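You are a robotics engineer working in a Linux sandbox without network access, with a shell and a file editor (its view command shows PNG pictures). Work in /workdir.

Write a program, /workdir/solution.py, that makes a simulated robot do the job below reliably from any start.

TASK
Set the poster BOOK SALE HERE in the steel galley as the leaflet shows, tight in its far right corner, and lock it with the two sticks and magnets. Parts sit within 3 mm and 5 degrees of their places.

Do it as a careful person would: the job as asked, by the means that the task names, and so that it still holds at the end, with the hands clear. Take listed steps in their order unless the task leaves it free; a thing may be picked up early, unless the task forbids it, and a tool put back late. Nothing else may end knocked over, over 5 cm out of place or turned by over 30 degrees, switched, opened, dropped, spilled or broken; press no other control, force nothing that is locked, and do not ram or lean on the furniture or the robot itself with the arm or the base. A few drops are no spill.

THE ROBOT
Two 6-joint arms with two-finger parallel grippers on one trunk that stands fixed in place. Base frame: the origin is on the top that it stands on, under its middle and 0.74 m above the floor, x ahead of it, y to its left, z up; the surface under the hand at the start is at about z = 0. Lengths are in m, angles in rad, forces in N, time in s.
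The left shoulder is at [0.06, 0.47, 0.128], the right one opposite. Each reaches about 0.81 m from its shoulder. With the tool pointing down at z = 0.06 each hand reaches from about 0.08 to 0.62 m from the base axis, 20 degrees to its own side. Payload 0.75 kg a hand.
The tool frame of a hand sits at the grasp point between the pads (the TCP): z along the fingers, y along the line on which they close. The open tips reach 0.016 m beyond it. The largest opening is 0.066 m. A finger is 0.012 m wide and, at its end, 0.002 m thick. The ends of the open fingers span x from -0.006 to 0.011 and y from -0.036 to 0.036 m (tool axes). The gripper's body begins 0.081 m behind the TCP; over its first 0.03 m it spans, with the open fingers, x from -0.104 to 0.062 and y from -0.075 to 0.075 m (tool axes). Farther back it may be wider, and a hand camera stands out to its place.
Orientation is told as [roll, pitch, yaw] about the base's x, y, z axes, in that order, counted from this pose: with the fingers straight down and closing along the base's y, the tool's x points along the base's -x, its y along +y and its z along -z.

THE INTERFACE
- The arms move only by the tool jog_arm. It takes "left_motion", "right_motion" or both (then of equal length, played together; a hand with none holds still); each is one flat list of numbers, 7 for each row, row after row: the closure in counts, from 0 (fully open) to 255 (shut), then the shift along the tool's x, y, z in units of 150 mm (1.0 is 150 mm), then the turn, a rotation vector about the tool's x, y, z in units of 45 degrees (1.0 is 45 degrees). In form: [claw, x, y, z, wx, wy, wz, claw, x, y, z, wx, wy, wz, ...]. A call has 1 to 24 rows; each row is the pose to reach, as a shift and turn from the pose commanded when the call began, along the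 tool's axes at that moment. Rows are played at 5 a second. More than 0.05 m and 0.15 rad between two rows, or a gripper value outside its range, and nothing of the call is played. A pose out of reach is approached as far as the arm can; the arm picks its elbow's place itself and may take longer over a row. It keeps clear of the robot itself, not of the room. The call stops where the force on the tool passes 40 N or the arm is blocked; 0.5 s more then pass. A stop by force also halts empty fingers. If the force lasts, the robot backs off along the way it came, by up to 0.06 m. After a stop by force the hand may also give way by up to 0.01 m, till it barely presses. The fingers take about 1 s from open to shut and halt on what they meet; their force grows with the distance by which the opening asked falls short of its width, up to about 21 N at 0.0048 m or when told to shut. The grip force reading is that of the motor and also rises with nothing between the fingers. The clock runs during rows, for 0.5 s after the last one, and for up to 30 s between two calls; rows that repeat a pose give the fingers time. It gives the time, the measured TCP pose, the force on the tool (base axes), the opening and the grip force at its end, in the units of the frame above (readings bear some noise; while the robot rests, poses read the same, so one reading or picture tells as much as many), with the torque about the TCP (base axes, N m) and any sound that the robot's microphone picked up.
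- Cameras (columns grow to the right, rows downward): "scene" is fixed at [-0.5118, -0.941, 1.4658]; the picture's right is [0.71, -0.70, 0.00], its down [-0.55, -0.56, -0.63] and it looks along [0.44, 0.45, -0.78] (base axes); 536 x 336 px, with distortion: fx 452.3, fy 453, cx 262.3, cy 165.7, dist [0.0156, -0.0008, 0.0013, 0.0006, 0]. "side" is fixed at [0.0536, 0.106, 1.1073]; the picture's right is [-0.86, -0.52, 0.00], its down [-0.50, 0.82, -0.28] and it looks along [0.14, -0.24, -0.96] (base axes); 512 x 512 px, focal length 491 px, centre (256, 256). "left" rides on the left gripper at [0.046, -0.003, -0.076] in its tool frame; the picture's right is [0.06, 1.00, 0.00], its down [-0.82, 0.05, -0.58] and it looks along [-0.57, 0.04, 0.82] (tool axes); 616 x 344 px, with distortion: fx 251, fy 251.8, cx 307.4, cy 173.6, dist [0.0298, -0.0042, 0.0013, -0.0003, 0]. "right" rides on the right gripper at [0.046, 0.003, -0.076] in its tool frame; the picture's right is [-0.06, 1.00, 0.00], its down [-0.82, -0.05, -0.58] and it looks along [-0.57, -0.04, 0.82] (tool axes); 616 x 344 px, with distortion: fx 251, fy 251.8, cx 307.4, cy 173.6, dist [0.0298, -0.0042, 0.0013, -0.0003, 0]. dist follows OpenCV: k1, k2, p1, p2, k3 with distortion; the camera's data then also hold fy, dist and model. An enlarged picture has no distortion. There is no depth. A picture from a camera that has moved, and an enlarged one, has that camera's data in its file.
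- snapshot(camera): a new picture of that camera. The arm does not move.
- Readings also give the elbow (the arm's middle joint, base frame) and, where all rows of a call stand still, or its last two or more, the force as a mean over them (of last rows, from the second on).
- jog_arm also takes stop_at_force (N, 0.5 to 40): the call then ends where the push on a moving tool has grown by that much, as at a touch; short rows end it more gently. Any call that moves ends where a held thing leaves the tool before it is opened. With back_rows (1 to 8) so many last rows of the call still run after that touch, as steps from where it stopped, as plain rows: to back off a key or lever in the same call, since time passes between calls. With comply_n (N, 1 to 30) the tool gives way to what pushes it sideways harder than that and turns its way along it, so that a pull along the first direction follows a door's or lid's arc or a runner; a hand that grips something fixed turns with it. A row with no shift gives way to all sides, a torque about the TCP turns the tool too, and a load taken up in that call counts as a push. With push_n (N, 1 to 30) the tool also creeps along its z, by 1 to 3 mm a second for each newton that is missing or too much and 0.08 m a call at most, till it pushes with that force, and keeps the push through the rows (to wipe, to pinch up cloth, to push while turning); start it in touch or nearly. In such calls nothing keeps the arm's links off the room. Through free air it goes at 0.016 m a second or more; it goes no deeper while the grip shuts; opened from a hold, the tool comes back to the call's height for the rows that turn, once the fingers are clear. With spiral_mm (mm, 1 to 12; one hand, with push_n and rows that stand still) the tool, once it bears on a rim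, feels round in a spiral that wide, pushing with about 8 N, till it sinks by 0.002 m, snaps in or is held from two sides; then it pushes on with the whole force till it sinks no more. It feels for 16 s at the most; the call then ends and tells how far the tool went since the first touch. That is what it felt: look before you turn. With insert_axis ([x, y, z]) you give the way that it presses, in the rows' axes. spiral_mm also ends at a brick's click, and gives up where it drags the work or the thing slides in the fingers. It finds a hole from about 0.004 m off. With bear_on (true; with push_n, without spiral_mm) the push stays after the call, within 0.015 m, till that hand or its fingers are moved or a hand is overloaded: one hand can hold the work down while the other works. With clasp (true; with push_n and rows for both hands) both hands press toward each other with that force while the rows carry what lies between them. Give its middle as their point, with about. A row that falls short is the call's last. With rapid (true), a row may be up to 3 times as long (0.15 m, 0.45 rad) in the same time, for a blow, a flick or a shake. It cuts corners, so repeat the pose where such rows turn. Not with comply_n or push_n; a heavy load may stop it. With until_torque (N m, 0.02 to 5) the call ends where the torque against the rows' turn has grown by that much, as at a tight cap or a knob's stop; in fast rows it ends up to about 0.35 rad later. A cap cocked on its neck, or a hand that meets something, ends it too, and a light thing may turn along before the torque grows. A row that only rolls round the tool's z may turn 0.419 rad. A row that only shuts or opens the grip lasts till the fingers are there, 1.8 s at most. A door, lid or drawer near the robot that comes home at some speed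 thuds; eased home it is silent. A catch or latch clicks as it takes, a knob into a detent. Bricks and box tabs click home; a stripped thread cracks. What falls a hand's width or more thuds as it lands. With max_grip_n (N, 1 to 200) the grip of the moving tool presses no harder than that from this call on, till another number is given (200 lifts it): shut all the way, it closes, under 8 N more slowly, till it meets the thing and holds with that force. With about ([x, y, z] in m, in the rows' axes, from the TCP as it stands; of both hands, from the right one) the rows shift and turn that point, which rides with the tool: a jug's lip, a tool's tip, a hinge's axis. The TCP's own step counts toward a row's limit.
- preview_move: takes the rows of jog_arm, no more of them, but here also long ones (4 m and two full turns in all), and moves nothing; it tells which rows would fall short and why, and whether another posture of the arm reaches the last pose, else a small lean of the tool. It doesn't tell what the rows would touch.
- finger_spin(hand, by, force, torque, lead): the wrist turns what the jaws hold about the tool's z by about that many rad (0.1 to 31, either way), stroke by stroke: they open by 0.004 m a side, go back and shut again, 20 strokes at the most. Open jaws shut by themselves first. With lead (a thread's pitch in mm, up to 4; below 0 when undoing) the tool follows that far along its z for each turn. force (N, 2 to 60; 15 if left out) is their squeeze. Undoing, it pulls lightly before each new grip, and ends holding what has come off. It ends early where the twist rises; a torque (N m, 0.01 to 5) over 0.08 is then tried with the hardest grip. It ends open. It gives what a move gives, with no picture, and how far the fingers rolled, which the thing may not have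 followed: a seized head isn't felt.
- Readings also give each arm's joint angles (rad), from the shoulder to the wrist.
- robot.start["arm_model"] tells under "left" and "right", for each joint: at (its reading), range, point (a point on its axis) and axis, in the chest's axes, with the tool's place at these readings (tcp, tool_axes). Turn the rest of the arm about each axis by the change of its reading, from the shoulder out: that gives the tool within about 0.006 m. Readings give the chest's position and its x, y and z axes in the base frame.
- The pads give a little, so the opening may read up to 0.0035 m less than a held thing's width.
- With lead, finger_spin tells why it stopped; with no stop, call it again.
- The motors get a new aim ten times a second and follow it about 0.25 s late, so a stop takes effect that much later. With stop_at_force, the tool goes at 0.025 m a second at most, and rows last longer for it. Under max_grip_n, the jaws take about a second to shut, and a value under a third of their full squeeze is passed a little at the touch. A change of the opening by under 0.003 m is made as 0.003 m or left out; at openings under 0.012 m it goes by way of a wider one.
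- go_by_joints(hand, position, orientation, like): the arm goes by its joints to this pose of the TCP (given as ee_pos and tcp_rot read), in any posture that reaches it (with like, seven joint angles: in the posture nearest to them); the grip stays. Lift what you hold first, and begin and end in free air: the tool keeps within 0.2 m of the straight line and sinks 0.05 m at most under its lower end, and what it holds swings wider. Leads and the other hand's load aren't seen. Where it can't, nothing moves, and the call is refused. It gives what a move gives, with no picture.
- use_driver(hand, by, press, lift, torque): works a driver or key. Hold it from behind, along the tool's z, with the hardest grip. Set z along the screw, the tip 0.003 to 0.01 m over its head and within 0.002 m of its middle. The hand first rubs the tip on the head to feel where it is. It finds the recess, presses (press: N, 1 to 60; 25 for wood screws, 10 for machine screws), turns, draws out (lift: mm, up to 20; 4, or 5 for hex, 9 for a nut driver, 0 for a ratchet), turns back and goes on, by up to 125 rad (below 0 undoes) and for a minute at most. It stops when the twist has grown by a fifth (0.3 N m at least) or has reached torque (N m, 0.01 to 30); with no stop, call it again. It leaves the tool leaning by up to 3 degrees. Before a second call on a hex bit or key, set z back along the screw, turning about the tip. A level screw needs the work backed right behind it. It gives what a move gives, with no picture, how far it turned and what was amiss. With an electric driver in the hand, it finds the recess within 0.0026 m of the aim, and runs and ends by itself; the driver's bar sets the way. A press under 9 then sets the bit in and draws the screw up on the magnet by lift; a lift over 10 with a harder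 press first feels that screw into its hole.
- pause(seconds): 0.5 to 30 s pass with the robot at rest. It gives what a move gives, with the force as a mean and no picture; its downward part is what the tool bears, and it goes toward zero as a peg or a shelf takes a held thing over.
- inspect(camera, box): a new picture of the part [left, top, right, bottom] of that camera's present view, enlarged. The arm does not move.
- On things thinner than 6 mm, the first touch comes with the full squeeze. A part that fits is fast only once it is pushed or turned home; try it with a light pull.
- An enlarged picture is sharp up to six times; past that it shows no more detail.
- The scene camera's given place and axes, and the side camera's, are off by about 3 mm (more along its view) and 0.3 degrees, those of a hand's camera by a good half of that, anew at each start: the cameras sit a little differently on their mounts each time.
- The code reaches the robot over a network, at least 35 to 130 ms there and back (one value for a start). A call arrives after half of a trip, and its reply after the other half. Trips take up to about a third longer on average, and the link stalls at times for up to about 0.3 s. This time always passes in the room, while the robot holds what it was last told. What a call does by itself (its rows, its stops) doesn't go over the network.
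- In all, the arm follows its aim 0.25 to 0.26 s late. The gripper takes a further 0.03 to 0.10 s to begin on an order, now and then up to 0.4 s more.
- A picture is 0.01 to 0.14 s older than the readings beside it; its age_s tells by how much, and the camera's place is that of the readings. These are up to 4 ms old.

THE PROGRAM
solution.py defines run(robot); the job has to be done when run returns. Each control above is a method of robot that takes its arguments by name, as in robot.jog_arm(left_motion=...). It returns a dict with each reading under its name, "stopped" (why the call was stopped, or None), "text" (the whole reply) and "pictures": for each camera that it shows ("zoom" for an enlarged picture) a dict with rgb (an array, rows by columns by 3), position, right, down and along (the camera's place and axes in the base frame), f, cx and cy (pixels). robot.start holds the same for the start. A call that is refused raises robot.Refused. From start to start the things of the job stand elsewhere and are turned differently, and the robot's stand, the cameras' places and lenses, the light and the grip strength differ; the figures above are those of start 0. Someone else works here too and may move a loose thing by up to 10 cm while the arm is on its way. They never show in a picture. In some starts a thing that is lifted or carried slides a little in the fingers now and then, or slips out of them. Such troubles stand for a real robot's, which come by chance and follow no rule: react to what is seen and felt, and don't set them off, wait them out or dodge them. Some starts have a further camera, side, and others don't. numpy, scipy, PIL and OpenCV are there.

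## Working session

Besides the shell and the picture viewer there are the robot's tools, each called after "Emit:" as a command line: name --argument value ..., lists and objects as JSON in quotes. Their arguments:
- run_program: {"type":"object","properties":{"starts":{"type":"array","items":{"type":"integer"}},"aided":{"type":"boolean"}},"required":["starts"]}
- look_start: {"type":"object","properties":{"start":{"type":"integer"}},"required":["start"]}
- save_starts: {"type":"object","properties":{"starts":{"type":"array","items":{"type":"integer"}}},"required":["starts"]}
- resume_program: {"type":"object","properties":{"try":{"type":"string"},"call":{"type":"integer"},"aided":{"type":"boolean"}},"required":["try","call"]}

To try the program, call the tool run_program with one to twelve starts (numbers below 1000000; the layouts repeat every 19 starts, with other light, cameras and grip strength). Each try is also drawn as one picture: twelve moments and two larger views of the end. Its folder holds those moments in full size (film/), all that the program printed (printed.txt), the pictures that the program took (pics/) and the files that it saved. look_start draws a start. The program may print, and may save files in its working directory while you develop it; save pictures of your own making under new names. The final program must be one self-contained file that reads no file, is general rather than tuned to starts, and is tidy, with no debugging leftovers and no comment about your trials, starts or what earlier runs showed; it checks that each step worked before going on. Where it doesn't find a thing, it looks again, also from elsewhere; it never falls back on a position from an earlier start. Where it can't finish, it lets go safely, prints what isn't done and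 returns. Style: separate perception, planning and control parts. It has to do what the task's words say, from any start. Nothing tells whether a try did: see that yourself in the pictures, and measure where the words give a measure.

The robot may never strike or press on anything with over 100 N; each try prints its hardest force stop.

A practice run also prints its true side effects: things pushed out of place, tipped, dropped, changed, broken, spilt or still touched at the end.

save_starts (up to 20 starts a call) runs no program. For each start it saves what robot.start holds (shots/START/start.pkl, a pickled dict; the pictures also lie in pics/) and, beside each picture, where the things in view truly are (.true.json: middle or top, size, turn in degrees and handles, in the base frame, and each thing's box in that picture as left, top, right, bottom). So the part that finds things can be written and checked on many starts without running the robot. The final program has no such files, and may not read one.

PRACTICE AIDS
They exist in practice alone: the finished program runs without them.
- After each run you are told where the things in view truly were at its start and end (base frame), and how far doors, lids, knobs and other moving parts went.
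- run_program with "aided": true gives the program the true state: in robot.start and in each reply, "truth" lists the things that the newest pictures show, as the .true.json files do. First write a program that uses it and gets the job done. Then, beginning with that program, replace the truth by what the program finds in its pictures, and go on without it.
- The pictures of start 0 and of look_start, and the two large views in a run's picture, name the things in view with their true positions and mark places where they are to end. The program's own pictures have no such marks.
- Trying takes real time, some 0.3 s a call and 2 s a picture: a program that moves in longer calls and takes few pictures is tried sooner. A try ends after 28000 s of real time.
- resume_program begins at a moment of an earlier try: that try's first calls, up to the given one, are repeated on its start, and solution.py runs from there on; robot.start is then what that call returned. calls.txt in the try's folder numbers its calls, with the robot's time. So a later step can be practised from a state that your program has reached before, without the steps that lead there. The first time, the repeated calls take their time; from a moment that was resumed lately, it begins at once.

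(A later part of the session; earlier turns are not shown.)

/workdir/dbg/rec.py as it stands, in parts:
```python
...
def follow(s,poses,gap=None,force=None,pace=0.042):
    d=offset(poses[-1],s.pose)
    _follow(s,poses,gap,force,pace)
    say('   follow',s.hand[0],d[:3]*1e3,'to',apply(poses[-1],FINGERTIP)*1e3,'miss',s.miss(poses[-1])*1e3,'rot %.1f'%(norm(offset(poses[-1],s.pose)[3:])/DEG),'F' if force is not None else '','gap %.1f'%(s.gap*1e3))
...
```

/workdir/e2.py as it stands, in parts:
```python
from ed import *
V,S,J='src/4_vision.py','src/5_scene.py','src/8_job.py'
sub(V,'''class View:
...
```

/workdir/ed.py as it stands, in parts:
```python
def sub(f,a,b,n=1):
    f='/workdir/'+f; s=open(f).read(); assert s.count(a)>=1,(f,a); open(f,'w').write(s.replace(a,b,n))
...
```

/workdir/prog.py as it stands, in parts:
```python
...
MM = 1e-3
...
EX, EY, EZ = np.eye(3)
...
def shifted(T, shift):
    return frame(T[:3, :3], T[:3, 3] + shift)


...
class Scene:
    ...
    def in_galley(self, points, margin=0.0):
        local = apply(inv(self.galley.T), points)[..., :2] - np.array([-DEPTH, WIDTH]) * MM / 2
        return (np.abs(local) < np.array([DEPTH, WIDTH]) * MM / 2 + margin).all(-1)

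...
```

```bash
cd /workdir; cat src/8_*.py
```

```text
# ======================================================================================
# The job
# ======================================================================================

class Stuck(Exception):
    """The job cannot be finished."""


class Job:
    """Looks, does the first step of the leaflet that is not yet right, and looks again."""

    TIGHT, STILL_TIGHT, NEAR, ALLOWED = np.array([1.2, 1.9, 2.1, 2.6]) * MM

    def __init__(self, robot):
        self.arms = [Arm(robot, "right"), Arm(robot, "left")]
        self.scene = Scene()
        self.planner = Planner(self.scene, self.arms)
        self.slots = leaflet_steps()
        self.done = set()
        self.tries = Counter()
        self.carrying = None  # the transfer under way
        self.load = None  # the held part, in the tool frame
        self.looked_from = None  # the hand and the pose of the latest look, while nothing has moved since
        self.approaches = 0
        self.surveyed = False
        self.reached = 0  # how many of the slots have been right so far
        self.looks = []  # the poses of the inspections since the hands last touched anything
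        self.rounds = 0  # how often the finished work has been gone over since then

    # ---- moving about and looking

    def travel(self, arm, goal, gap=None):
        self.looked_from = None
        if arm.command is None:
            arm.take_command()
        if norm(offset(goal, arm.pose) * [1, 1, 0.5, 0.1, 0.1, 0.1]) > 0.08:
            arm.model.local_fix = np.eye(4)
        route = self.planner.route(arm, goal, self.load)
        if route is None:
            raise Interrupted("no route")
        if route[0][2, 3] > arm.pose[2, 3] + 10 * MM:
            arm.follow(route[:1])
        arm.follow(route[1:], gap)

    def park(self, arm):
        home = tool_pose(arm.model.shoulder + [0.2, 0, 0.06], 0, 0)
        if norm(offset(home, arm.pose)[:3]) > 0.04:
            self.travel(arm, home, FULL_GAP)

    def go(self, arm, goal):
        """Brings one hand to a pose, with the other out of its way."""
        self.park(self.arms[1 - self.arms.index(arm)])
        self.travel(arm, goal, None if self.load else FULL_GAP)

    def look(self, arm):
        arm.model.local_fix = np.eye(4)
        view = arm.shoot().view()
        expected = view.T
        if self.load:
            self.scene.measure_load(view, arm.pose, self.load)
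        emptied = [slot for slot in self.slots if slot in self.done and slot not in self.filled()]
        self.scene.observe(view, [Body(slot.kind, self.scene.galley.T @ slot.T) for slot in emptied])
        arm.model.local_fix = view.T @ inv(expected)
        self.looked_from = arm

    def visit(self, arm, viewpoints):
        """Goes to each (point, height, yaw, lean) in turn that the hand can reach."""
        for point, height, yaw, lean in viewpoints:
            pose = self.planner.viewpoint(arm, point, height, yaw * DEG, lean * DEG)
            if pose is not None:
                self.go(arm, pose)
                yield arm

    @staticmethod
    def sweep(arm, x, facing, height):
        side = arm.model.side
        return [(np.array([x, side * y]), height, facing * side, -10) for y in np.arange(0.56, -0.05, -0.075)]

    def survey(self):
        """Finds the galley, learns the arms' errors on it, and finds the parts."""
        for height in (0.235, 0.2, 0.27):
            surveys = [self.photograph(arm, height) for arm in self.arms]
            if all(surveys) and calibrate(self.scene, surveys):
                break
            self.scene.galley = None
            for arm in self.arms:
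                arm.model.errors = np.zeros(12)
        else:
            raise Stuck("the galley is not to be found")
        shots = [shot for shots in surveys for shot in shots]
        self.scene.find_leaflet(shot.view() for shot in shots)
        for shot in shots:
            self.scene.observe(shot.view())
        self.scene.lost.clear()
        self.surveyed = True

    def photograph(self, arm, height):
        """Pictures of a hand's half of the table and of the galley from all sides; none if no galley shows."""
        shots, side = [], arm.model.side
        for x in (0.3, 0.42, 0.18):
            shots += [arm.shoot() for _ in self.visit(arm, self.sweep(arm, x, -90, height))][::-1]
            arm.model.gains = colour_gains(shot.picture for shot in shots)
            galley, quality = find_galley(shot.view() for shot in shots)
            if quality > 0.2:
                break
        else:
            return []
        middle = apply(galley, [-DEPTH * MM / 2, WIDTH * MM / 2, 0])
        around = [(middle, 0.13, -90 * side, 5), (middle + 0.05 * EX, 0.08, -80 * side, 30),
                  (middle + 0.06 * EX, 0.09, 0, 25), (middle, 0.15, 0, -10), (middle, 0.11, 90 * side, -20)]
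        shots[3:3] = [arm.shoot() for _ in self.visit(arm, around)]
        tips = [(View(shot.picture, arm.model, shot.gap), shot.gap) for shot in shots[:10]]
        arm.model.mount = shifted(arm.model.mount, measure_mount(tips))
        return shots

    def search_near(self, part):
        """Looks all round the place from which a part has gone."""
        for arm in sorted(self.arms, key=lambda arm: norm(arm.model.shoulder - part.centre))[:1]:
            ways = [(0, 0, 0.12), (0, 0, 0.2), (-0.08, 0, 0.17), (0, 0.09, 0.17), (0.08, 0, 0.17), (0, -0.09, 0.17)]
            facing = -60 * arm.model.side
            for _ in self.visit(arm, [(part.centre + [dx, dy, 0], height, facing * (i % 2), -5)
                                      for i, (dx, dy, height) in enumerate(ways)]):
                self.look(arm)
                if part not in self.scene.lost:
                    return
        self.scene.lost.remove(part)

    def search_everywhere(self, kind):
        """Goes over the table again, lower and from elsewhere, till a loose part of that kind shows."""
        self.scene.wanted = kind
        for x, facing in ((0.18, -90), (0.42, -90), (0.3, 90), (0.5, 0), (0.3, 0), (0.12, 0)):
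            for arm in self.arms:
                for _ in self.visit(arm, self.sweep(arm, x, facing, 0.15)):
                    self.look(arm)
                    if self.loose(kind):
                        self.scene.wanted = None
                        return
        raise Stuck(f"no {kind} is to be found")

    # ---- what is to be done next

    def filled(self):
        return occupants(self.scene, self.slots[:self.reached + 1])

    def loose(self, kind):
        placed = self.filled().values()
        return [part for part in self.scene.parts if part.kind == kind and part not in placed]

    def next_plan(self):
        """The first slot that is not known to be right and a plan for it; no slot when all are."""
        for number, slot in enumerate(self.slots):
            if number > self.reached:
                self.reached = number
                if slot.kind == "magnet":
                    self.scene.doubt_everything()
                    return self.next_plan()
            filled = self.filled()
            part, looks = filled.get(slot), self.tries[slot, "look"]
            fault = "missing" if part is None else self.fault(slot, part)
            unsure = part and np.trace(part.cov[:2, :2]) > (1.8 * MM) ** 2
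            if looks < 3 and (slot in self.done if fault else unsure):
                return slot, self.planner.inspection(apply(self.scene.galley.T, slot.T[:3, 3]), self.looks)
            if fault:
                self.done.discard(slot)
                return slot, self.remedy(slot, filled, fault)
            if unsure:
                part.cov = spread(1, 0.5, 1, 1)
            self.tries[slot, "look"] = 0
            self.done.add(slot)
        if self.rounds < 2:
            self.rounds += 1
            self.scene.doubt_everything()
            return self.next_plan()
        return None, None

    def fault(self, slot, part):
        """What is amiss with the part in the slot, if anything."""
        pushes = self.tries[slot, "push"]
        limit = self.STILL_TIGHT if slot in self.done else self.TIGHT
        if pushes >= 4 or self.tries[slot, "act"] >= 8:
            limit = self.ALLOWED
        if max(looseness(self.scene, slot, part, direction) for direction in slot.tight) > limit:
            return "loose" if pushes < 7 else "astray"
        near = max(limit, self.NEAR + 0.2 * MM * (slot in self.done))
        return "astray" if len(slot.tight) == 1 and norm(misfit(self.scene, slot, part)[:2]) > near else None

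    def remedy(self, slot, filled, fault):
        if fault == "loose":
            direction = max(slot.tight, key=lambda direction: looseness(self.scene, slot, filled[slot], direction))
            return self.planner.push(slot, direction, filled)
        if fault == "astray":
            return self.planner.transfer([filled[slot]], slot)
        in_the_way = intruders(self.scene, slot, filled)
        if len(in_the_way) == 1 and in_the_way[0].kind == slot.kind:
            return self.planner.transfer(in_the_way, slot)
        if in_the_way:
            return min(filter(None, map(self.planner.set_aside, in_the_way)), key=lambda plan: plan.cost, default=None)
        if not self.loose(slot.kind):
            self.search_everywhere(slot.kind)
        return self.planner.transfer(self.loose(slot.kind), slot)

    # ---- doing it

    def pick(self, plan):
        plan.arm.descend(plan.part.T @ plan.grasp.T, plan.hover, plan.gap)
        self.take_hold(plan)
        self.scene.parts.remove(plan.part)
        plan.arm.follow([plan.hover])

    def take_hold(self, plan):
        arm = plan.arm
        arm.grip(0)
        if not -5 * MM < arm.gap - plan.grasp.width < 3 * MM:
            arm.grip(plan.gap)
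            raise Interrupted("the grasp missed")
        miss = arm.miss(plan.part.T @ plan.grasp.T) @ arm.pose[:3, :3]
        self.load = Body(plan.part.kind, shifted(inv(plan.grasp.T), -miss * [1, 0, 1]))
        self.carrying = plan

    def hand_over(self):
        """Passes a lying bar to the other hand, which holds it by the faces that are to be its sides."""
        giver, load = self.carrying.arm, self.load
        self.look(giver)
        offer, plan = self.planner.handover(giver, load)
        self.go(giver, offer)
        self.check_load()
        taker, bar = plan.arm, plan.part
        self.travel(taker, plan.hover @ frame(p=-1.5 * HOVER * EZ), FULL_GAP)
        taker.reach(plan.hover, 3 * MM)
        seen = Body(bar.kind, bar.T, spread(4, 4, 2, 2))
        fit_alone(taker.shoot().view(), seen, [], 8)
        if seen.score > 0.6:
            bar.T = seen.T
        taker.descend(bar.T @ plan.grasp.T, plan.hover, plan.gap)
        self.take_hold(plan)
        giver.grip(plan.gap)
        giver.follow([giver.pose @ frame(p=-2 * HOVER * EZ)])
        bar.T = planar(bar.centre, 0)
        plan.setbacks = 9  # it goes to a free spot

    def deliver(self):
        """Carries the held part over its place, looks at both, and sets it down."""
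        plan, load, arm = self.carrying, self.load, self.carrying.arm
        for attempt in range(4):
            landing = self.planner.landing_of(arm, load, plan)
            if attempt and norm(offset(landing.hover, arm.pose) * [1, 1, 0.5, 0.1, 0.1, 0.1]) < 15 * MM:
                break
            self.go(arm, landing.hover)
            self.check_load()
            grasped = load.T
            self.look(arm)
            if plan.is_nudge and norm(offset(load.T, grasped) * [1, 1, 1, 0.05, 0.05, 0.05]) < 5 * MM:
                load.T = grasped  # the arm errs alike in lifting and in setting down on the same spot
        plan.setbacks += 1
        arm.descend(landing.low, landing.hover)
        self.check_load()
        way = [shifted(landing.home, height * MM * EZ) for height in (2.5, -2)]
        arm.follow(way, force=landing.slide - EZ, pace=6 * MM)
        self.let_go(landing.rest, landing.gap)
        self.withdraw(arm)

    def check_load(self):
        if self.carrying.arm.gap < self.carrying.grasp.width - 5.5 * MM:
            raise Interrupted("the part has slipped out")

    def let_go(self, T, gap):
        part, arm = self.carrying.part, self.carrying.arm
        part.T, part.cov = T, spread(2, 0.5, 1, 2)
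        part.T = part.squared()
        self.scene.parts.append(part)
        self.scene.disturb(part.corners())
        self.carrying = self.load = None
        arm.grip(gap)

    def push(self, slot, plan):
        arm = plan.arm
        arm.descend(plan.start, plan.hover, plan.gap)
        force = min(1 + self.tries[slot, "push"], 4)
        arm.follow([shifted(plan.end, 1.5 * MM * plan.direction)], force=force * plan.direction, pace=7 * MM)
        for each, part in plan.parts.items():
            along = self.scene.galley.T[:3, :3] @ misfit(self.scene, each, part)[:3] @ plan.direction
            part.T, part.cov = shifted(part.T, -along * plan.direction), spread(2, 0.5, 1, 3)
        self.scene.disturb(np.vstack([part.corners() for part in plan.parts.values()]))
        self.withdraw(arm, -6 * MM * plan.direction)

    def withdraw(self, arm, back=np.zeros(3)):
        """Lifts the hand off the work, opens it and looks at the result."""
        clear = shifted(arm.pose, back)
        arm.follow([clear, shifted(clear, 25 * MM * EZ), shifted(clear, HOVER * EZ)])
        arm.grip(FULL_GAP)
        self.look(arm)

    def step(self):
        """Does one thing toward the goal; tells whether the goal is reached."""
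        if not self.surveyed:
            self.survey()
        elif self.load and self.load.shape.is_bar and self.carrying.part.is_tumbled:
            self.hand_over()
        elif self.load:
            self.deliver()
        elif self.scene.lost:
            self.search_near(self.scene.lost[0])
        else:
            slot, plan = self.next_plan()
            if slot is None:
                return True
            if plan is None or self.tries[slot, "all"] > 30:
                raise Stuck(f"no way was found to set {slot.name}")
            self.carry_out(slot, plan)
        return False

    def carry_out(self, slot, plan):
        """Goes above the work and looks; acts only on a plan that was made from such a look."""
        near = norm(offset(plan.hover, plan.arm.pose) * [1, 1, 0.5, 0.1, 0.1, 0.1]) < 25 * MM
        try:
            if type(plan) is Look:
                self.tries[slot, "look"] += 1
                self.looks.append(plan.hover)
            elif near and self.looked_from is plan.arm:
                self.act(slot, plan)
                return
            else:
                self.approaches += 1
                self.tries[slot, "all"] += self.approaches > 4
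            self.go(plan.arm, plan.hover)
            self.look(plan.arm)
        except Interrupted:
            self.planner.failures.append(plan.hover)
            raise

    def act(self, slot, plan):
        self.approaches, self.looked_from, self.looks, self.rounds = 0, None, [], 0
        self.tries.update([(slot, "all"), (slot, "act")])
        self.tries[slot, "push"] = self.tries[slot, "push"] + 1 if isinstance(plan, Push) else 0
        self.tries[slot, "look"] = 0
        if isinstance(plan, Push):
            self.push(slot, plan)
        else:
            self.done -= {each for each, part in self.filled().items() if part is plan.part}
            self.pick(plan)

    def recover(self):
        """After a setback: brings the hands up, and finds out what they hold and what has changed."""
        for arm in self.arms:
            low = arm.pose[2, 3] < 0.06
            if low:
                self.scene.disturb(apply(arm.pose, FINGERTIP)[None])
            if arm.command is None:
                arm.take_command()
            elif low:
                arm.follow([shifted(arm.pose, HOVER * EZ)])
            holder = self.carrying and self.carrying.arm is arm
            if holder and arm.gap < self.carrying.grasp.width - 5.5 * MM:
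                self.carrying.part.T = arm.pose @ self.load.T
                self.scene.lose(self.carrying.part)
                self.carrying = self.load = None
            elif holder or not (low and self.surveyed):
                continue
            arm.grip(FULL_GAP)
            self.look(arm)

    def work(self):
        setbacks, shaken = 0, True
        for _ in range(600):
            try:
                if shaken:
                    self.recover()
                shaken = False
                if self.step():
                    return
            except Interrupted as reason:
                print("Setback:", reason)
                setbacks, shaken = setbacks + 1, True
                if setbacks > 40:
                    break
        raise Stuck("too many tries")

    def retire(self):
        """Sets down what is still held, on a free spot, and draws the hands back."""
        for _ in range(4):
            try:
                self.recover()
                if self.load:
                    self.carrying.setbacks = 9
                    self.deliver()
                for arm in self.arms:
                    self.park(arm)
                return
            except Interrupted as reason:
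                print("Setback:", reason)


def run(robot):
    job = Job(robot)
    try:
        job.work()
        print("The poster is set and locked.")
    except Stuck as reason:
        print(f"Stopped: {reason}. Not done:", ", ".join(slot.name for slot in job.slots if slot not in job.done))
    job.retire()
```

```bash
cd /workdir; cat src/6_*.py
```

```text
# ======================================================================================
# Planning
# ======================================================================================

POSTER = ("BOOK", "SALE", "HERE")
FAR, RIGHT = EX, -EY  # in the galley's frame
HOVER = 48 * MM  # from how far above a grasp or a push the hand looks and comes down
MARGIN = 2.5 * MM  # the least room wanted beside a finger


@dataclass(eq=False)
class Slot:
    """A part's place in the galley's frame, and the directions in which it has to lie tight."""
    name: str
    kind: str
    T: np.ndarray
    tight: tuple


def leaflet_steps():
    """The slots in the order in which the leaflet fills them."""
    slots = []

    def add(name, kind, x, y, yaw, tight=(FAR, RIGHT)):
        place = np.array([x * MM, y * MM, -SHAPES[kind].corners[:, 2].min()])
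        slots.append(Slot(name, kind, planar(place, yaw * DEG), tight))

    for row, word in enumerate(POSTER):
        if row:
            add(f"the strip after {POSTER[row - 1]}", "strip", 4 - 50 * row, 60, 90)
        for i, letter in enumerate(word):
            add(f"letter {i + 1} ({letter}) of {word}", letter, -21 - 50 * row, 15 + 30 * i, -90)
    add("the foot stick", "foot stick", -152, 59, 90)
    add("the side stick", "side stick", -70, 130, 0)
    add("the foot magnet", "magnet", -173, 59, 90, (FAR,))
    add("the side magnet", "magnet", -70, 151, 0, (RIGHT,))
    return slots


def like_poses(kind, T):
    """The poses in which a part looks as it does at T."""
    return [T] if kind in GLYPHS and kind != "O" else [T, T @ planar((0, 0, 0), np.pi)]


def misfit(scene, slot, part):
    """The part's offset from the slot, in the galley's axes."""
    T = inv(scene.galley.T) @ part.T
    return min((offset(T, place) for place in like_poses(slot.kind, slot.T)), key=lambda d: norm(d[3:]))


def occupants(scene, slots):
    """For each slot, the part that lies flat in it or a short push away from it."""
    found = {}
    for slot in slots:
        best = 24 * MM
        for part in scene.parts:
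            if part.kind == slot.kind and part not in found.values():
                d = misfit(scene, slot, part)
                if norm(d[:2]) < best and abs(d[2]) < 3 * MM and norm(d[3:5]) < 8 * DEG and abs(d[5]) < 20 * DEG:
                    best, found[slot] = norm(d[:2]), part
    return found


def looseness(scene, slot, part, direction):
    """How far the part's hindmost corner has yet to go in that direction."""
    d = misfit(scene, slot, part)
    across = np.abs(np.cross(direction, EZ) @ slot.T[:3, :3]) @ part.shape.size
    return -d[:3] @ direction + abs(d[5]) * across / 4


def hindmost(slot, direction, filled):
    """The last of the filled slots in the line behind this one."""
    last = slot
    for other in filled:
        line = apply(inv(other.T), slot.T[:3, 3] + (other.T[:3, 3] - slot.T[:3, 3]) @ direction * direction)
        in_line = (np.abs(line[:2]) < SHAPES[other.kind].size[:2] / 2).all()
        if in_line and (other.T[:3, 3] - last.T[:3, 3]) @ direction < 0:
            last = other
    return last


def intruders(scene, slot, filled):
    """The parts that lie in the galley where the hand needs room for the slot."""
    points = apply(scene.galley.T @ slot.T, SHAPES[slot.kind].core)
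    return [part for part in scene.parts if part not in filled.values() and scene.in_galley(part.centre, 15 * MM)
            and distance_to(points, [part]) < 28 * MM]


def tool_pose(tip, yaw, lean):
    """The tool with its fingertips at tip, its camera looking toward yaw and its fingers leaning that way."""
    R = expm(yaw * EZ) @ expm(-lean * EY) @ TOOL_DOWN
    return frame(R, tip - R @ FINGERTIP)


def finger_points():
    points = []
    for z in np.r_[16:-14:-2.5, -14:-73:-8] * MM:
        ring = np.array([[np.interp(-z, -FINGER_RINGS[:, 0, 2], FINGER_RINGS[:, i, axis]) for axis in range(3)]
                         for i in (0, 1, 3, 2, 0)])
        for a, b in zip(ring, ring[1:]):
            count = int(np.ceil(norm(b - a) / (3 * MM if z > -14 * MM else 10 * MM)))
            points += list(np.linspace(a, b, count, endpoint=False))
    return np.array(points)


FINGER_POINTS = finger_points()
HAND_POINTS = np.vstack([box_surface(box, 16 * MM) for box in HAND_BOXES])


def distance_to(points, bodies):
    """The least distance from the points to the bodies and the robot's columns, up to 30 mm."""
    least = 30 * MM
    low, high = points.min(0) - least, points.max(0) + least
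    for body in bodies:
        corners = body.corners()
        if (corners.max(0) > low).all() and (corners.min(0) < high).all():
            least = min(least, body.distance(points[points[:, 2] < corners[:, 2].max() + 30 * MM]))
    for x, y, radius, height in COLUMNS:
        if (low[:2] - radius < (x, y)).all() and (high[:2] + radius > (x, y)).all():
            least = min(least, np.maximum(norm(points[:, :2] - (x, y), axis=1) - radius, points[:, 2] - height).min())
    return least


def shortfall(value, wanted):
    return (max(wanted - value, 0) / wanted) ** 2


def posture_cost(model, T):
    """Grows as the arm nears the end of its reach or of a joint's range; infinite beyond."""
    q = model.readings_for(T)
    if q is None:
        return np.inf
    stretch = model.stretch(model.pose(q))
    room = min((q - model.limits[:, 0]).min(), (model.limits[:, 1] - q).min(), q[4] - 0.15)
    if stretch > 0.589 or room < 0.09:
        return np.inf
    return 2 * (max(stretch - 0.53, 0) / 0.05) ** 3 + 2 * shortfall(room, 0.3)


def cheapest(options, first_cost, complete):
    """The cheapest plan that the robot allows; complete gives an option's plan, at no less than its first cost."""
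    queue = [(first_cost(option), i, option, None) for i, option in enumerate(options)]
    heapq.heapify(queue)
    while queue and queue[0][0] < 60:
        cost, i, option, plan = heapq.heappop(queue)
        if plan is None:
            plan = complete(option, cost)
            heapq.heappush(queue, (plan.cost, i, option, plan))
        elif plan.is_allowed():
            return plan
    return None


@dataclass
class Grasp:
    """A way to hold a part: the tool's pose in the part's frame, and the part's width between the pads."""
    T: np.ndarray
    width: float
    cost: float

    @property
    def lean(self):
        return np.arctan2(-self.T[2, 0], -self.T[2, 2])


def grasps_of(part):
    """Grasps from above; a bar is held off its middle, so that the camera sees both of its ends."""
    shape, centre = part.shape, 0.0
    if part.is_tumbled:
        yield from grasps_of_tumbled(part)
        return
    if shape.letter:
        ways, height, shifts = [(0, 42 * MM, 0), (np.pi / 2, 30 * MM, 1.5)], 11 * MM, {0: 0, -6: 0.7, 6: 0.7}
    elif shape.is_bar:
        ways, height, shifts = [(0, shape.size[1], 0)], 8.5 * MM, {0: 0, -12: 0.7, 25: 2.5, 50: 4}
        centre = 35 * MM - shape.size[0] / 2
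    else:
        ways, height, shifts = [(0, 8 * MM, 0)], 19 * MM, {0: 0}
    for (yaw, width, cost), flip, lean, shift in itertools.product(ways, (0, np.pi), range(-28, 46, 7), shifts):
        tip = (centre + shift * MM) * expm((yaw + flip) * EZ)[:, 0] + (shape.corners[:, 2].min() + height) * EZ
        yield Grasp(tool_pose(tip, yaw + flip, lean * DEG), width, cost + shifts[shift] + (lean / 28) ** 2)


def grasps_of_tumbled(part):
    """Grasps across a lying bar, or along the axis about which a block or magnet can be rolled."""
    level, box = frame(turn_toward(part.up, EZ)), part.shape.boxes[0]
    for axis, sign in itertools.product((1, 2) if part.shape.is_bar else (0, 1), (1, -1)):
        closing = sign * level[:3, axis]
        for lean in range(-35, 50, 7) if abs(closing[2]) < 0.1 else ():
            T = tool_pose(apply(level, box.mean(0)), np.arctan2(-closing[0], closing[1]), lean * DEG)
            toward_end = (part.shape.size[0] / 2 - 35 * MM) * np.sign(T[0, 0]) * EX
            shift = toward_end if part.shape.is_bar else 3 * MM * T[:3, 2]
            yield Grasp(inv(level) @ shifted(T, shift), box[1, axis] - box[0, axis], (lean / 28) ** 2)


class Planner:
    """Chooses the hand, the grasp, the push and the route that leave the most room."""

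    def __init__(self, scene, arms):
        self.scene, self.arms = scene, arms
        self.failures = []  # true tool poses at which a step did not work

    def finger_room(self, T, gap, obstacles):
        return distance_to(apply(T, np.vstack(on_both_fingers(FINGER_POINTS, gap))), obstacles)

    def hand_cost(self, T, gap, obstacles):
        """Grows as the hand's body nears anything, or the fingertips the ground."""
        hand, tips = apply(T, HAND_POINTS), apply(T, np.vstack(on_both_fingers(FINGER_RINGS[0], gap)))
        room = min(distance_to(hand, obstacles), (hand[:, 2] - self.scene.level(hand)).min())
        above = (tips[:, 2] - self.scene.level(tips, 2 * MM)).min()
        return 16 * shortfall(room, 12 * MM) + 10 * shortfall(above, 3 * MM)

    def approach_cost(self, arm, hover):
        """Favours the hand that is there already, and what has not failed before."""
        def apart(A, B):
            d = offset(A, B)
            return norm(d[:3]) / 0.1 + norm(d[3:]) / 0.4

        return 0.8 * min(apart(hover, arm.pose), 1) + sum(2 * np.exp(-apart(hover, T)) for T in self.failures)

    # ---- carrying

    def transfer(self, parts, slot):
        """The best way to bring one of the parts to the slot, or first to set one upright."""
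        upright = [part for part in parts if not part.is_tumbled]
        if not upright:
            return self.righting(parts[0])
        tight = [self.scene.galley.T[:3, :3] @ direction for direction in slot.tight]
        return self._bring(upright, like_poses(slot.kind, self.scene.galley.T @ slot.T), tight, 5)

    def righting(self, part):
        """The best way to roll a block or magnet nearly a quarter turn, or to pick up a bar for a handover."""
        if part.shape.is_bar:
            return self._carry([part], [part.T], [])
        goals = [EZ] if part.up[2] > -0.9 else [EX, -EX, EY, -EY]
        turn = (84 if -0.9 < part.up[2] < -0.1 else 80) * DEG
        places = [T for goal in goals for T in self.free_spots(part, turn_toward(part.up, goal, turn) @ part.up)[:16]]
        return self._bring([part], places, [], 12)

    def handover(self, giver, load):
        """Where a hand offers a lying bar, rolled by 45 degrees, and the other's plan to take it upright."""
        taker, ways = self.arms[1 - self.arms.index(giver)], []
        for x, flip in itertools.product((0.24, 0.3), (0 * EX, EX, EY, EZ)):
            bar = Body(load.kind, frame(expm(giver.model.side * 44 * DEG * EX), (x, 0, 0.12)))
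            offer = bar.T @ frame(expm(np.pi * flip)) @ inv(load.T)
            for grasp in grasps_of(bar):
                take = bar.T @ grasp.T
                if grasp.cost == 0 and offer[2, 2] < 0 and offer[:3, 0] @ take[:3, 0] < 0:
                    cost = posture_cost(giver.model, offer) + posture_cost(taker.model, take)
                    hover = take @ frame(p=-HOVER * EZ)
                    ways.append((offer, Transfer(taker, cost, hover, bar, grasp, grasp.width + 30 * MM, bar.T, [])))
        return min(ways, key=lambda way: way[1].cost)

    def _bring(self, parts, places, tight, fair_cost):
        """The best way to bring one of the parts to one of the places, at once or by way of a free spot."""
        best = self._carry(parts, places, tight)
        for spot in self.free_spots(parts[0])[:6] if best is None or best.cost > fair_cost else ():
            onward = self._carry([Body(parts[0].kind, spot)], places, tight, parts)
            first = onward and self._carry(parts, like_poses(parts[0].kind, spot), [])
            if first:
                first.cost += onward.cost + 3
                best = first if best is None or first.cost < best.cost else best
                if first.cost < fair_cost + 4:
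                    break
        return best

    def set_aside(self, part):
        """The best way to take a part out of the galley."""
        spots = [T for T in self.free_spots(part) if not self.scene.in_galley(T[:3, 3])]
        return self._carry([part], spots[:8], [])

    def free_spots(self, part, up=None):
        """Poses for the part with room around it, lying as now or with that side up; the most central first."""
        scene, spots = self.scene, []
        level = frame(turn_toward(part.up if up is None else up, EZ))
        corners = apply(level, part.shape.corners)
        around = box_surface(np.array([corners.min(0), corners.max(0)]), 10 * MM)
        yaws = (-90, 0, 90, 180) if part.shape.letter or part.is_tumbled else (90, 0)
        for x, y, yaw in itertools.product(np.arange(0.13, 0.46, 0.03), np.arange(-0.27, 0.28, 0.03), yaws):
            T = planar((x, y, scene.level(np.array([x, y, 0])) - corners[:, 2].min()), yaw * DEG)
            points = apply(T, around)
            flat = np.ptp(np.r_[scene.level(points, 8 * MM), scene.level(points, -8 * MM)]) == 0
            clings = part.kind == "magnet" and scene.in_galley(T[:3, 3])
            if flat and not clings and distance_to(points, scene.obstacles(part)) > 28 * MM:
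                spots.append((np.hypot(x - 0.27, y) + 0.04 * (yaw != -90), T @ level))
        chosen = []
        for _, T in sorted(spots, key=lambda spot: spot[0]):
            if all(norm(offset(T, other) * [10, 10, 0, 0, 0, 1]) > 0.8 for other in chosen):
                chosen.append(T)
        return chosen

    def _carry(self, parts, places, tight, absent=()):
        reach = {}

        def reach_cost(arm, grasp, T):
            key = (id(arm), id(grasp), id(T))
            if key not in reach:
                reach[key] = posture_cost(arm.model, shifted(T @ grasp.T, HOVER * EZ))
            return reach[key]

        def first_cost(option):
            arm, part, grasp, place = option
            if place[2, :3] @ grasp.T[:3, 2] > -0.55:
                return np.inf
            cost = grasp.cost + bool(tight) * (max(grasp.lean / DEG - 14, 0) / 8) ** 2 + reach_cost(arm, grasp, place)
            if cost < np.inf:
                cost += reach_cost(arm, grasp, part.T)
            if cost < np.inf:
                cost += self.approach_cost(arm, self.above(part, grasp))
            return cost

        def complete(option, cost):
            arm, part, grasp, place = option
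            pick = part.T @ grasp.T
            room = self.finger_room(pick, grasp.width + 10 * MM, self.scene.obstacles(part, *absent))
            gap = min(grasp.width + np.clip(5 * MM + room, 6 * MM, 24 * MM), FULL_GAP)
            cost += 20 * shortfall((5 * MM + room) / 2, 6 * MM)
            cost += self.hand_cost(pick, gap, self.scene.obstacles(*absent))
            landing = self.landing(part, grasp, place, tight)
            return Transfer(arm, cost + landing.cost, self.above(part, grasp), part, grasp, gap, place, tight)

        grasps = list(grasps_of(parts[0]))
        return cheapest(itertools.product(self.arms, parts, grasps, places), first_cost, complete)

    @staticmethod
    def above(part, grasp):
        return shifted(part.T @ grasp.T, HOVER * unit(part.T[:3, :3] @ part.up + EZ))

    def landing(self, part, grasp, place, tight):
        """How to set a held part down: slid home where no finger is in the way, else with room left for it."""
        closing = (place @ grasp.T)[:3, 1]
        blocked = sum((d for d in tight if abs(d @ closing) > 0.7 and part.kind != "magnet"), np.zeros(3))
        slide = sum(tight, np.zeros(3)) - blocked
        gap, obstacles = max(grasp.width + 6 * MM, 15 * MM), self.scene.obstacles(part)
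        rest, room = None, -np.inf
        for standoff in np.array([10, 12, 14, 16, 19]) * MM:
            trial = shifted(place, -standoff * blocked)
            more = self.finger_room(trial @ grasp.T, gap, obstacles)
            if room < MARGIN + 0.5 * MM and more > room + 0.4 * MM:
                rest, room = trial, more
        cost = 12 * shortfall(room, MARGIN) + self.hand_cost(rest @ grasp.T, gap, obstacles)
        clear = 3 * MM * (part.kind == "magnet")  # a magnet is kept off the steel till it is home
        home = shifted(rest @ grasp.T, 2 * MM * slide + clear * EZ)
        low = shifted(home, 4 * MM * EZ - (12 if part.shape.is_bar else 9) * MM * slide)
        return SimpleNamespace(rest=rest, slide=slide, gap=gap, cost=cost, home=home, low=low,
                               hover=shifted(low, 40 * MM * EZ))

    def landing_of(self, arm, load, plan):
        """The landing for the part as it now sits in the hand; where its place is ruled out, a free spot."""
        grasp = Grasp(inv(load.T), plan.grasp.width, 0)

        def priced(place, tight):
            landing = self.landing(plan.part, grasp, place, tight)
            landing.cost += posture_cost(arm.model, landing.hover)
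            return landing

        best = priced(plan.place, plan.tight)
        best.cost += 20 * plan.setbacks ** 2
        if best.cost > 25:
            spots = [T for spot in self.free_spots(plan.part)[:16] for T in like_poses(load.kind, spot)]
            best = min([best] + [priced(spot, []) for spot in spots], key=lambda landing: landing.cost)
        return best

    # ---- pushing

    def push(self, slot, direction, filled):
        """The best way to push a slot's part tight through the parts behind it; a magnet there is set anew."""
        last = hindmost(slot, direction, filled)
        if last.kind == "magnet":
            return self.transfer([filled[last]], last)
        part, galley, sideways = filled[last], self.scene.galley.T, np.cross(EZ, direction)
        depth, width = (np.abs(d @ last.T[:3, :3]) @ part.shape.size for d in (direction, sideways))
        aside = np.clip((slot.T[:3, 3] - last.T[:3, 3]) @ sideways, *np.array([-1, 1]) * max(width / 2 - 30 * MM, 0))
        end = last.T[:3, 3] - depth / 2 * direction + (aside + misfit(self.scene, last, part)[:3] @ sideways) * sideways
        travel = (end - apply(inv(galley), part.corners())) @ direction
        height = (4.5 if part.shape.letter else 3.2) * MM
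        end, forward = apply(galley, [*end[:2], height]), galley[:3, :3] @ direction
        start = end - (travel.max() + 7 * MM) * forward
        snug = galley[:3, :3] @ (sum(last.tight) @ sideways * sideways)
        widest = np.clip(width - 2 * abs(aside) - 14 * MM, 0, 60 * MM)

        def pose(tip, lean):
            T = tool_pose(tip, np.arctan2(forward[1], forward[0]), lean * DEG)
            return shifted(T, 5 * MM * T[:3, 0] * [1, 1, 0] + 5 * MM * np.sin(lean * DEG) * EZ)

        def first_cost(option):
            arm, lean, gap = option
            hover = shifted(pose(start, lean), HOVER * EZ)
            return (max(posture_cost(arm.model, hover), posture_cost(arm.model, pose(end, lean)))
                    + ((lean - 27) / 15) ** 2 + 1 - gap / max(widest, MM) + self.approach_cost(arm, hover))

        def complete(option, cost):
            arm, lean, gap = option
            first, final = pose(start, lean), pose(end + MM * snug, lean)
            moving = [filled[slot], part]
            room = min(self.finger_room(first, gap, self.scene.obstacles()),
                       self.finger_room(shifted(final, -4 * MM * forward), gap, self.scene.obstacles(*moving)))
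            cost += 8 * shortfall(room, 3.5 * MM) + self.hand_cost(first, gap, self.scene.obstacles())
            return Push(arm, cost, shifted(first, HOVER * EZ), {each: filled[each] for each in (slot, last)},
                        forward, first, final, gap)

        gaps = {0.0} | {gap for gap in (widest, 0.6 * widest) if gap > 13 * MM}
        return cheapest(itertools.product(self.arms, range(22, 47, 4), gaps), first_cost, complete)

    # ---- looking and travelling

    def viewpoint(self, arm, point, height, yaw, lean):
        """A pose for a picture of the point, drawn toward the shoulder till it is in easy reach."""
        ahead = expm(yaw * EZ)[:, 0]
        tip = np.r_[point[:2], height] + (0.02 - height * np.tan(max(lean, 0))) * ahead
        inward = unit((arm.model.shoulder + 0.2 * EX - tip) * [1, 1, 0])
        for step in np.arange(0, 0.25, 0.02):
            T = tool_pose(tip + step * inward, yaw, lean)
            if posture_cost(arm.model, T) < 1 and distance_to(apply(T, HAND_POINTS), self.scene.obstacles()) > 25 * MM:
                return T
        return None

    def inspection(self, point, earlier):
        """A close look down on the point, from another side than the earlier looks."""
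        looks = []
        for arm, yaw, lean in itertools.product(self.arms, (0, 90, -90, 180), (-20, 0)):
            T = self.viewpoint(arm, point, 0.085, yaw * DEG, lean * DEG)
            if T is not None:
                astray = norm((apply(T, FINGERTIP) - point)[:2])
                repeats = sum(2 * np.exp(-norm(offset(T, other) * [10, 10, 10, 1, 1, 1])) for other in earlier)
                looks.append(Look(arm, (astray / 0.03) ** 2 + lean / 40 + repeats + self.approach_cost(arm, T), T))
        return min(looks, key=lambda look: look.cost, default=None)

    def route(self, arm, goal, load=None):
        """Poses from the arm's own to the goal, above the parts and around the leaflet and the mast."""
        model, obstacles = arm.model, self.scene.obstacles()
        points = np.vstack([HAND_POINTS[::3], *on_both_fingers(FINGER_RINGS.reshape(-1, 3), arm.gap)])
        if load:
            points = np.vstack([points, apply(load.T, load.shape.corners)])
        safe = max([part.corners()[:, 2].max() for part in self.scene.parts] + [0.034]) + 17 * MM

        def raised(T):
            return shifted(T, max(safe - apply(T, points)[:, 2].min(), 0) * EZ)

        ends = [raised(arm.pose), raised(goal)]
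        a, b = (model.readings_for(T) for T in ends)
        if a is None or b is None:
            return None
        rough = [model.true_pose(q) for q in np.linspace(a, b, 7)]
        steps = np.abs([offset(A, B) for A, B in zip(rough, rough[1:])])
        count = int(6 * max(norm(steps[:, :3], axis=1).max() / 0.04, norm(steps[:, 3:], axis=1).max() / 0.135)) + 1
        best = (-np.inf, None)
        for bend in np.array([0, -30, 30, -60, 60, -100, 100]) * MM:
            way = [raised(shifted(model.true_pose(a + share * (b - a)), bend * np.sin(np.pi * share) * EX))
                   for share in np.arange(1, count) / count]
            if all(model.readings_for(T) is not None for T in way):
                room = min([distance_to(apply(T, points), obstacles) for T in way] + [15 * MM])
                best = max(best, (room, [ends[0], *way, ends[1], goal]), key=lambda pair: pair[0])
                if room >= 15 * MM:
                    break
        return best[1]


@dataclass
class Look:
    arm: "Arm"
    cost: float
    hover: np.ndarray

    def is_allowed(self):
        return True


@dataclass
class Transfer(Look):
    part: Body
    grasp: Grasp
    gap: float
    place: np.ndarray
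    tight: list
    setbacks: int = 0

    def is_allowed(self):
        """Close to the robot's body, the robot itself is asked whether the hand can get to the part."""
        pick = self.part.T @ self.grasp.T
        points = np.vstack([HAND_POINTS, *on_both_fingers(FINGER_POINTS, FULL_GAP)])
        return distance_to(apply(pick, points), []) > 28 * MM or self.arm.can_descend(pick, self.hover, self.gap)

    @property
    def is_nudge(self):
        return norm(offset(self.part.T, self.place) * [1, 1, 1, 0.05, 0.05, 0.05]) < 10 * MM


@dataclass
class Push(Look):
    parts: dict
    direction: np.ndarray
    start: np.ndarray
    end: np.ndarray
    gap: float
```

```bash
cd /workdir; cp -r src old/src_ctx9; python - <<'E'
from ed import *
sub('src/8_job.py','''        self.scene.parts.remove(plan.part)
        plan.arm.follow([plan.hover])
''','''        self.scene.parts.remove(plan.part)
        if plan.part.kind == "magnet" and self.scene.in_galley(plan.part.centre):
            plan.arm.follow([shifted(plan.arm.pose, 16 * MM * EZ)], pace=1.5 * MM)  # eased off the steel
        plan.arm.follow([plan.hover])
''')
E
cat mj.py mk.py; cat dbg/rec.py dbg/full.py; cat ev.sh
```

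```text
import glob,re,collections,sys,numpy as np
ev=collections.defaultdict(list)
for d in sorted(glob.glob('runs/%s*'%sys.argv[1])):
    for line in open(d+'/mag.txt'):
        m=re.match(r'\[(\d+) p(\d+)\] (LIFT \w|DOWN \w|\w+)',line); tag=m[3]
        ds=np.array([[int(v) for v in x] for x in re.findall(r'\((-?\d+), (-?\d+), (-?\d+)\)',line)]).reshape(-1,3)
        big=np.abs(ds).max() if len(ds) else 0
        ev[tag].append(big)
        if tag not in('before','hover') and (big>=2): print(d[-2:],line.strip()[:210])
for k,v in ev.items(): print(k,len(v),np.bincount(v))
import glob,re,collections,sys,numpy as np
np.set_printoptions(precision=1,suppress=True,linewidth=200)
R=collections.defaultdict(list)
for d in sorted(glob.glob('runs/%s*'%sys.argv[1])):
    log=open(d+'/log.txt').read().split('\n'); first={'foot':True,'side':True}
    for line in open(d+'/mag.txt'):
        m=re.match(r'\[(\d+) p(\d+)\] DOWN (\w) (\w+) miss \[([^\]]*)\]',line)
        if not m: continue
        n,p=int(m[1]),int(m[2]); miss=np.array(m[5].split(),float)
        idx=next((i for i,l in enumerate(log) if re.match(r'\[\d+ p%d .*look'%(p+1),l)),None)
        if idx is None: continue
        tgt=[l for l in log[:idx] if ' F gap' in l][-1]; x=float(re.search(r'to \[ *(\S+)',tgt)[1]); which='foot' if x<320 else 'side'
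        mags=re.findall(r'magn (\S+) (\S+) (\S+) s',log[idx].split('|')[1])
        if not mags: continue
        e=np.array(mags[-1] if which=='side' or len(mags)==1 else mags[0],float)
        loose,side=(-e[0],e[1]) if which=='foot' else (e[1],e[0])
        R[m[3],which,'first' if first[which] else 'nudge'].append([loose,side,e[2],*miss]); first[which]=False
for k in sorted(R):
    a=np.array(R[k]); print(k,len(a),'mean',a.mean(0),'sd',a.std(0),'loose>1.2: %d side>2: %d'%((a[:,0]>1.2).sum(),(abs(a[:,1])>2).sum()))
for k in sorted(R):
    if k[0]=='b': print(k,np.array(R[k])[:,0],np.array(R[k])[:,1])
for k in sorted(R):
    a=np.array(R[k]); m=a[:,4] if k[1]=='foot' else a[:,3]; t=-a[:,3] if k[1]=='foot' else a[:,4]
    print(k,'side vs miss r=%.2f resid sd %.1f mean %.1f'%(np.corrcoef(a[:,1],m)[0,1],(a[:,1]-m).std(),(a[:,1]-m).mean()),'| loose vs miss r=%.2f'%np.corrcoef(a[:,0],t)[0,1],'loose vs z r=%.2f'%np.corrcoef(a[:,0],a[:,5])[0,1],'|side resid| vs z r=%.2f'%np.corrcoef(abs(a[:,1]-m),a[:,5])[0,1])
import os as _os, pickle as _pk, time as _time, traceback as _tb
np.set_printoptions(precision=1, suppress=True, linewidth=200)
class Recorder:
    def __init__(s, robot):
        s.r=robot; s.Refused=robot.Refused; s.start=robot.start; s.f=open('calls.pkl','wb'); s.n=0; s.npic=0; s.t=0
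        _pk.dump({k:v for k,v in robot.start.items() if k!='pictures'}|{'pictures':{c:{k:v for k,v in p.items() if k!='rgb'} for c,p in robot.start['pictures'].items()}},s.f)
    def __getattr__(s, name):
        def call(**kw):
            s.n+=1
            try: r=getattr(s.r,name)(**kw)
            except s.Refused as e:
                _pk.dump((name,kw,str(e)),s.f); raise
            s.t=r.get('t',s.t)
            c={k:v for k,v in r.items() if k!='pictures'}
            c['pictures']={cam:{k:v for k,v in p.items() if k!='rgb'}|{'sum':int(p['rgb'].sum())} for cam,p in (r.get('pictures') or {}).items()}
            s.npic+=len(c['pictures'])
            _pk.dump((name,kw,c),s.f); s.f.flush()
            return r
        return call
REC=None
LOG=open('log.txt','w') if 'runs' in _os.getcwd() else None
def say(*a):
    print(f'[{REC.n} p{REC.npic} t{REC.t:.0f}]' if REC else '',*a,file=LOG,flush=True)
_run=run
def run(robot):
    global REC
    REC=Recorder(robot); t0=_time.time()
    try: _run(REC)
    except Exception: _tb.print_exc(); print(_tb.format_exc()[-900:])
    print('wall %.0f cpu %.0f calls %d pics %d MB %d'%(_time.time()-t0,_time.process_time(),REC.n,REC.npic,__import__('resource').getrusage(0).ru_maxrss/1024))
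_follow=Arm.follow
def follow(s,poses,gap=None,force=None,pace=0.042):
    d=offset(poses[-1],s.pose)
    _follow(s,poses,gap,force,pace)
    say('   follow',s.hand[0],d[:3]*1e3,'to',apply(poses[-1],FINGERTIP)*1e3,'miss',s.miss(poses[-1])*1e3,'rot %.1f'%(norm(offset(poses[-1],s.pose)[3:])/DEG),'F' if force is not None else '','gap %.1f'%(s.gap*1e3))
Arm.follow=follow
LOOKS=open('looks.pkl','wb') if LOG else None
def yaw_of(T): return np.arctan2(T[1, 0] - T[0, 1], T[0, 0] + T[1, 1])
def desc(p): return "%s(%s y%.0f t%.0f s%.2f b%.1f)"%(p.kind," ".join("%.0f"%v for v in p.centre*1e3),yaw_of(p.T)/DEG,np.arccos(np.clip(p.T[2,2],-1,1))/DEG,p.score,p.belief)
def pack(p): return (p.kind,p.T,p.cov,p.belief,p.score,p.sharpest)
_look=Job.look
def look(s,arm):
    sc=s.scene; before=list(sc.parts); t=_time.process_time()
    state=dict(pic=REC.npic,hand=arm.hand,parts=[pack(p) for p in sc.parts],galley=sc.galley.T,board=sc.board.T,leaflet=[(l.T,l.shape.boxes[0]) for l in sc.leaflet],load=s.load and pack(s.load),errors=arm.model.errors,mount=arm.model.mount,read_mount=arm.model.read_mount,gap=arm.gap,gains=arm.model.gains)
    if LOOKS: _pk.dump(state,LOOKS); LOOKS.flush()
    L=s.load and s.load.T
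    _look(s,arm)
    F=arm.model.local_fix; tip=apply(arm.pose,FINGERTIP)
    say('  look',arm.hand[0],'fix',(apply(F,tip)-tip)*1e3,'%.1f'%(norm(logm(F[:3,:3]))/DEG),'cpu %.1f'%(_time.process_time()-t),
        ('load %s %s s%.2f'%(offset(s.load.T,L)[:3]*1e3,offset(s.load.T,L)[3:]/DEG,s.load.score)) if s.load else '',
        *['GONE '+desc(p) for p in before if p not in sc.parts],*['NEW '+desc(p) for p in sc.parts if p not in before],
        '|',*['%s %.1f %.1f %.1f s%.2f;'%(k.kind[:4],*misfit(sc,k,p)[:2]*1e3,misfit(sc,k,p)[5]/DEG,p.score) for k,p in list(s.filled().items())[-3:]])
Job.look=look
_np=Job.next_plan
def next_plan(s):
    t=_time.process_time(); slot,p=_np(s); t='cpu %.1f'%(_time.process_time()-t)
    if p is None: say('plan',slot and slot.name,None)
    elif type(p) is Look: say('plan',slot.name,'LOOK',p.arm.hand,'cost %.1f'%p.cost)
    elif isinstance(p,Push): say('plan',slot.name,'PUSH',p.arm.hand,'cost %.1f'%p.cost,p.direction,'gap %.0f lean %.0f'%(p.gap*1e3,np.arccos(-p.start[2,2])/DEG),[k.kind for k in p.parts],t)
    else: say('plan',slot.name,'FETCH' if p.tight else 'RELAY',p.arm.hand,'cost %.1f'%p.cost,desc(p.part),'w %.0f gap %.0f lean %.0f'%(p.grasp.width*1e3,p.gap*1e3,np.arcsin(-p.grasp.T[2,0])/DEG),t)
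    return slot,p
Job.next_plan=next_plan
_survey=Job.survey
def survey(s):
    _survey(s); say('galley',s.scene.galley.centre*1e3,*[desc(p) for p in s.scene.parts])
Job.survey=survey
_rec=Job.recover
def recover(s):
    say('RECOVER',repr(getattr(s,'why',None))); _rec(s)
Job.recover=recover
_step=Job.step
def step(s):
    try: return _step(s)
    except Interrupted as e: s.why=str(e)[:200]; raise
Job.step=step
_grip=Arm.grip
def grip(s,gap):
    _grip(s,gap); say('   grip %.0f -> %.1f'%(gap*1e3,s.gap*1e3))
Arm.grip=grip
#!/bin/bash
# ev.sh run [from to] : only unusual events
grep -v "follow\|grip" runs/$1/log.txt | sed 's/ cpu [0-9.]*//; s/letter //; s/  */ /g' | awk -v a=${2:-0} -v b=${3:-9999} '{n=substr($2,2)+0; if(n>=a&&n<=b)print}' | grep "GONE\|NEW\|RECOVER\|None" | sed 's/fix \[[^]]*\] [0-9.]* //; s/|.*//' | cut -c1-${4:-260}
```

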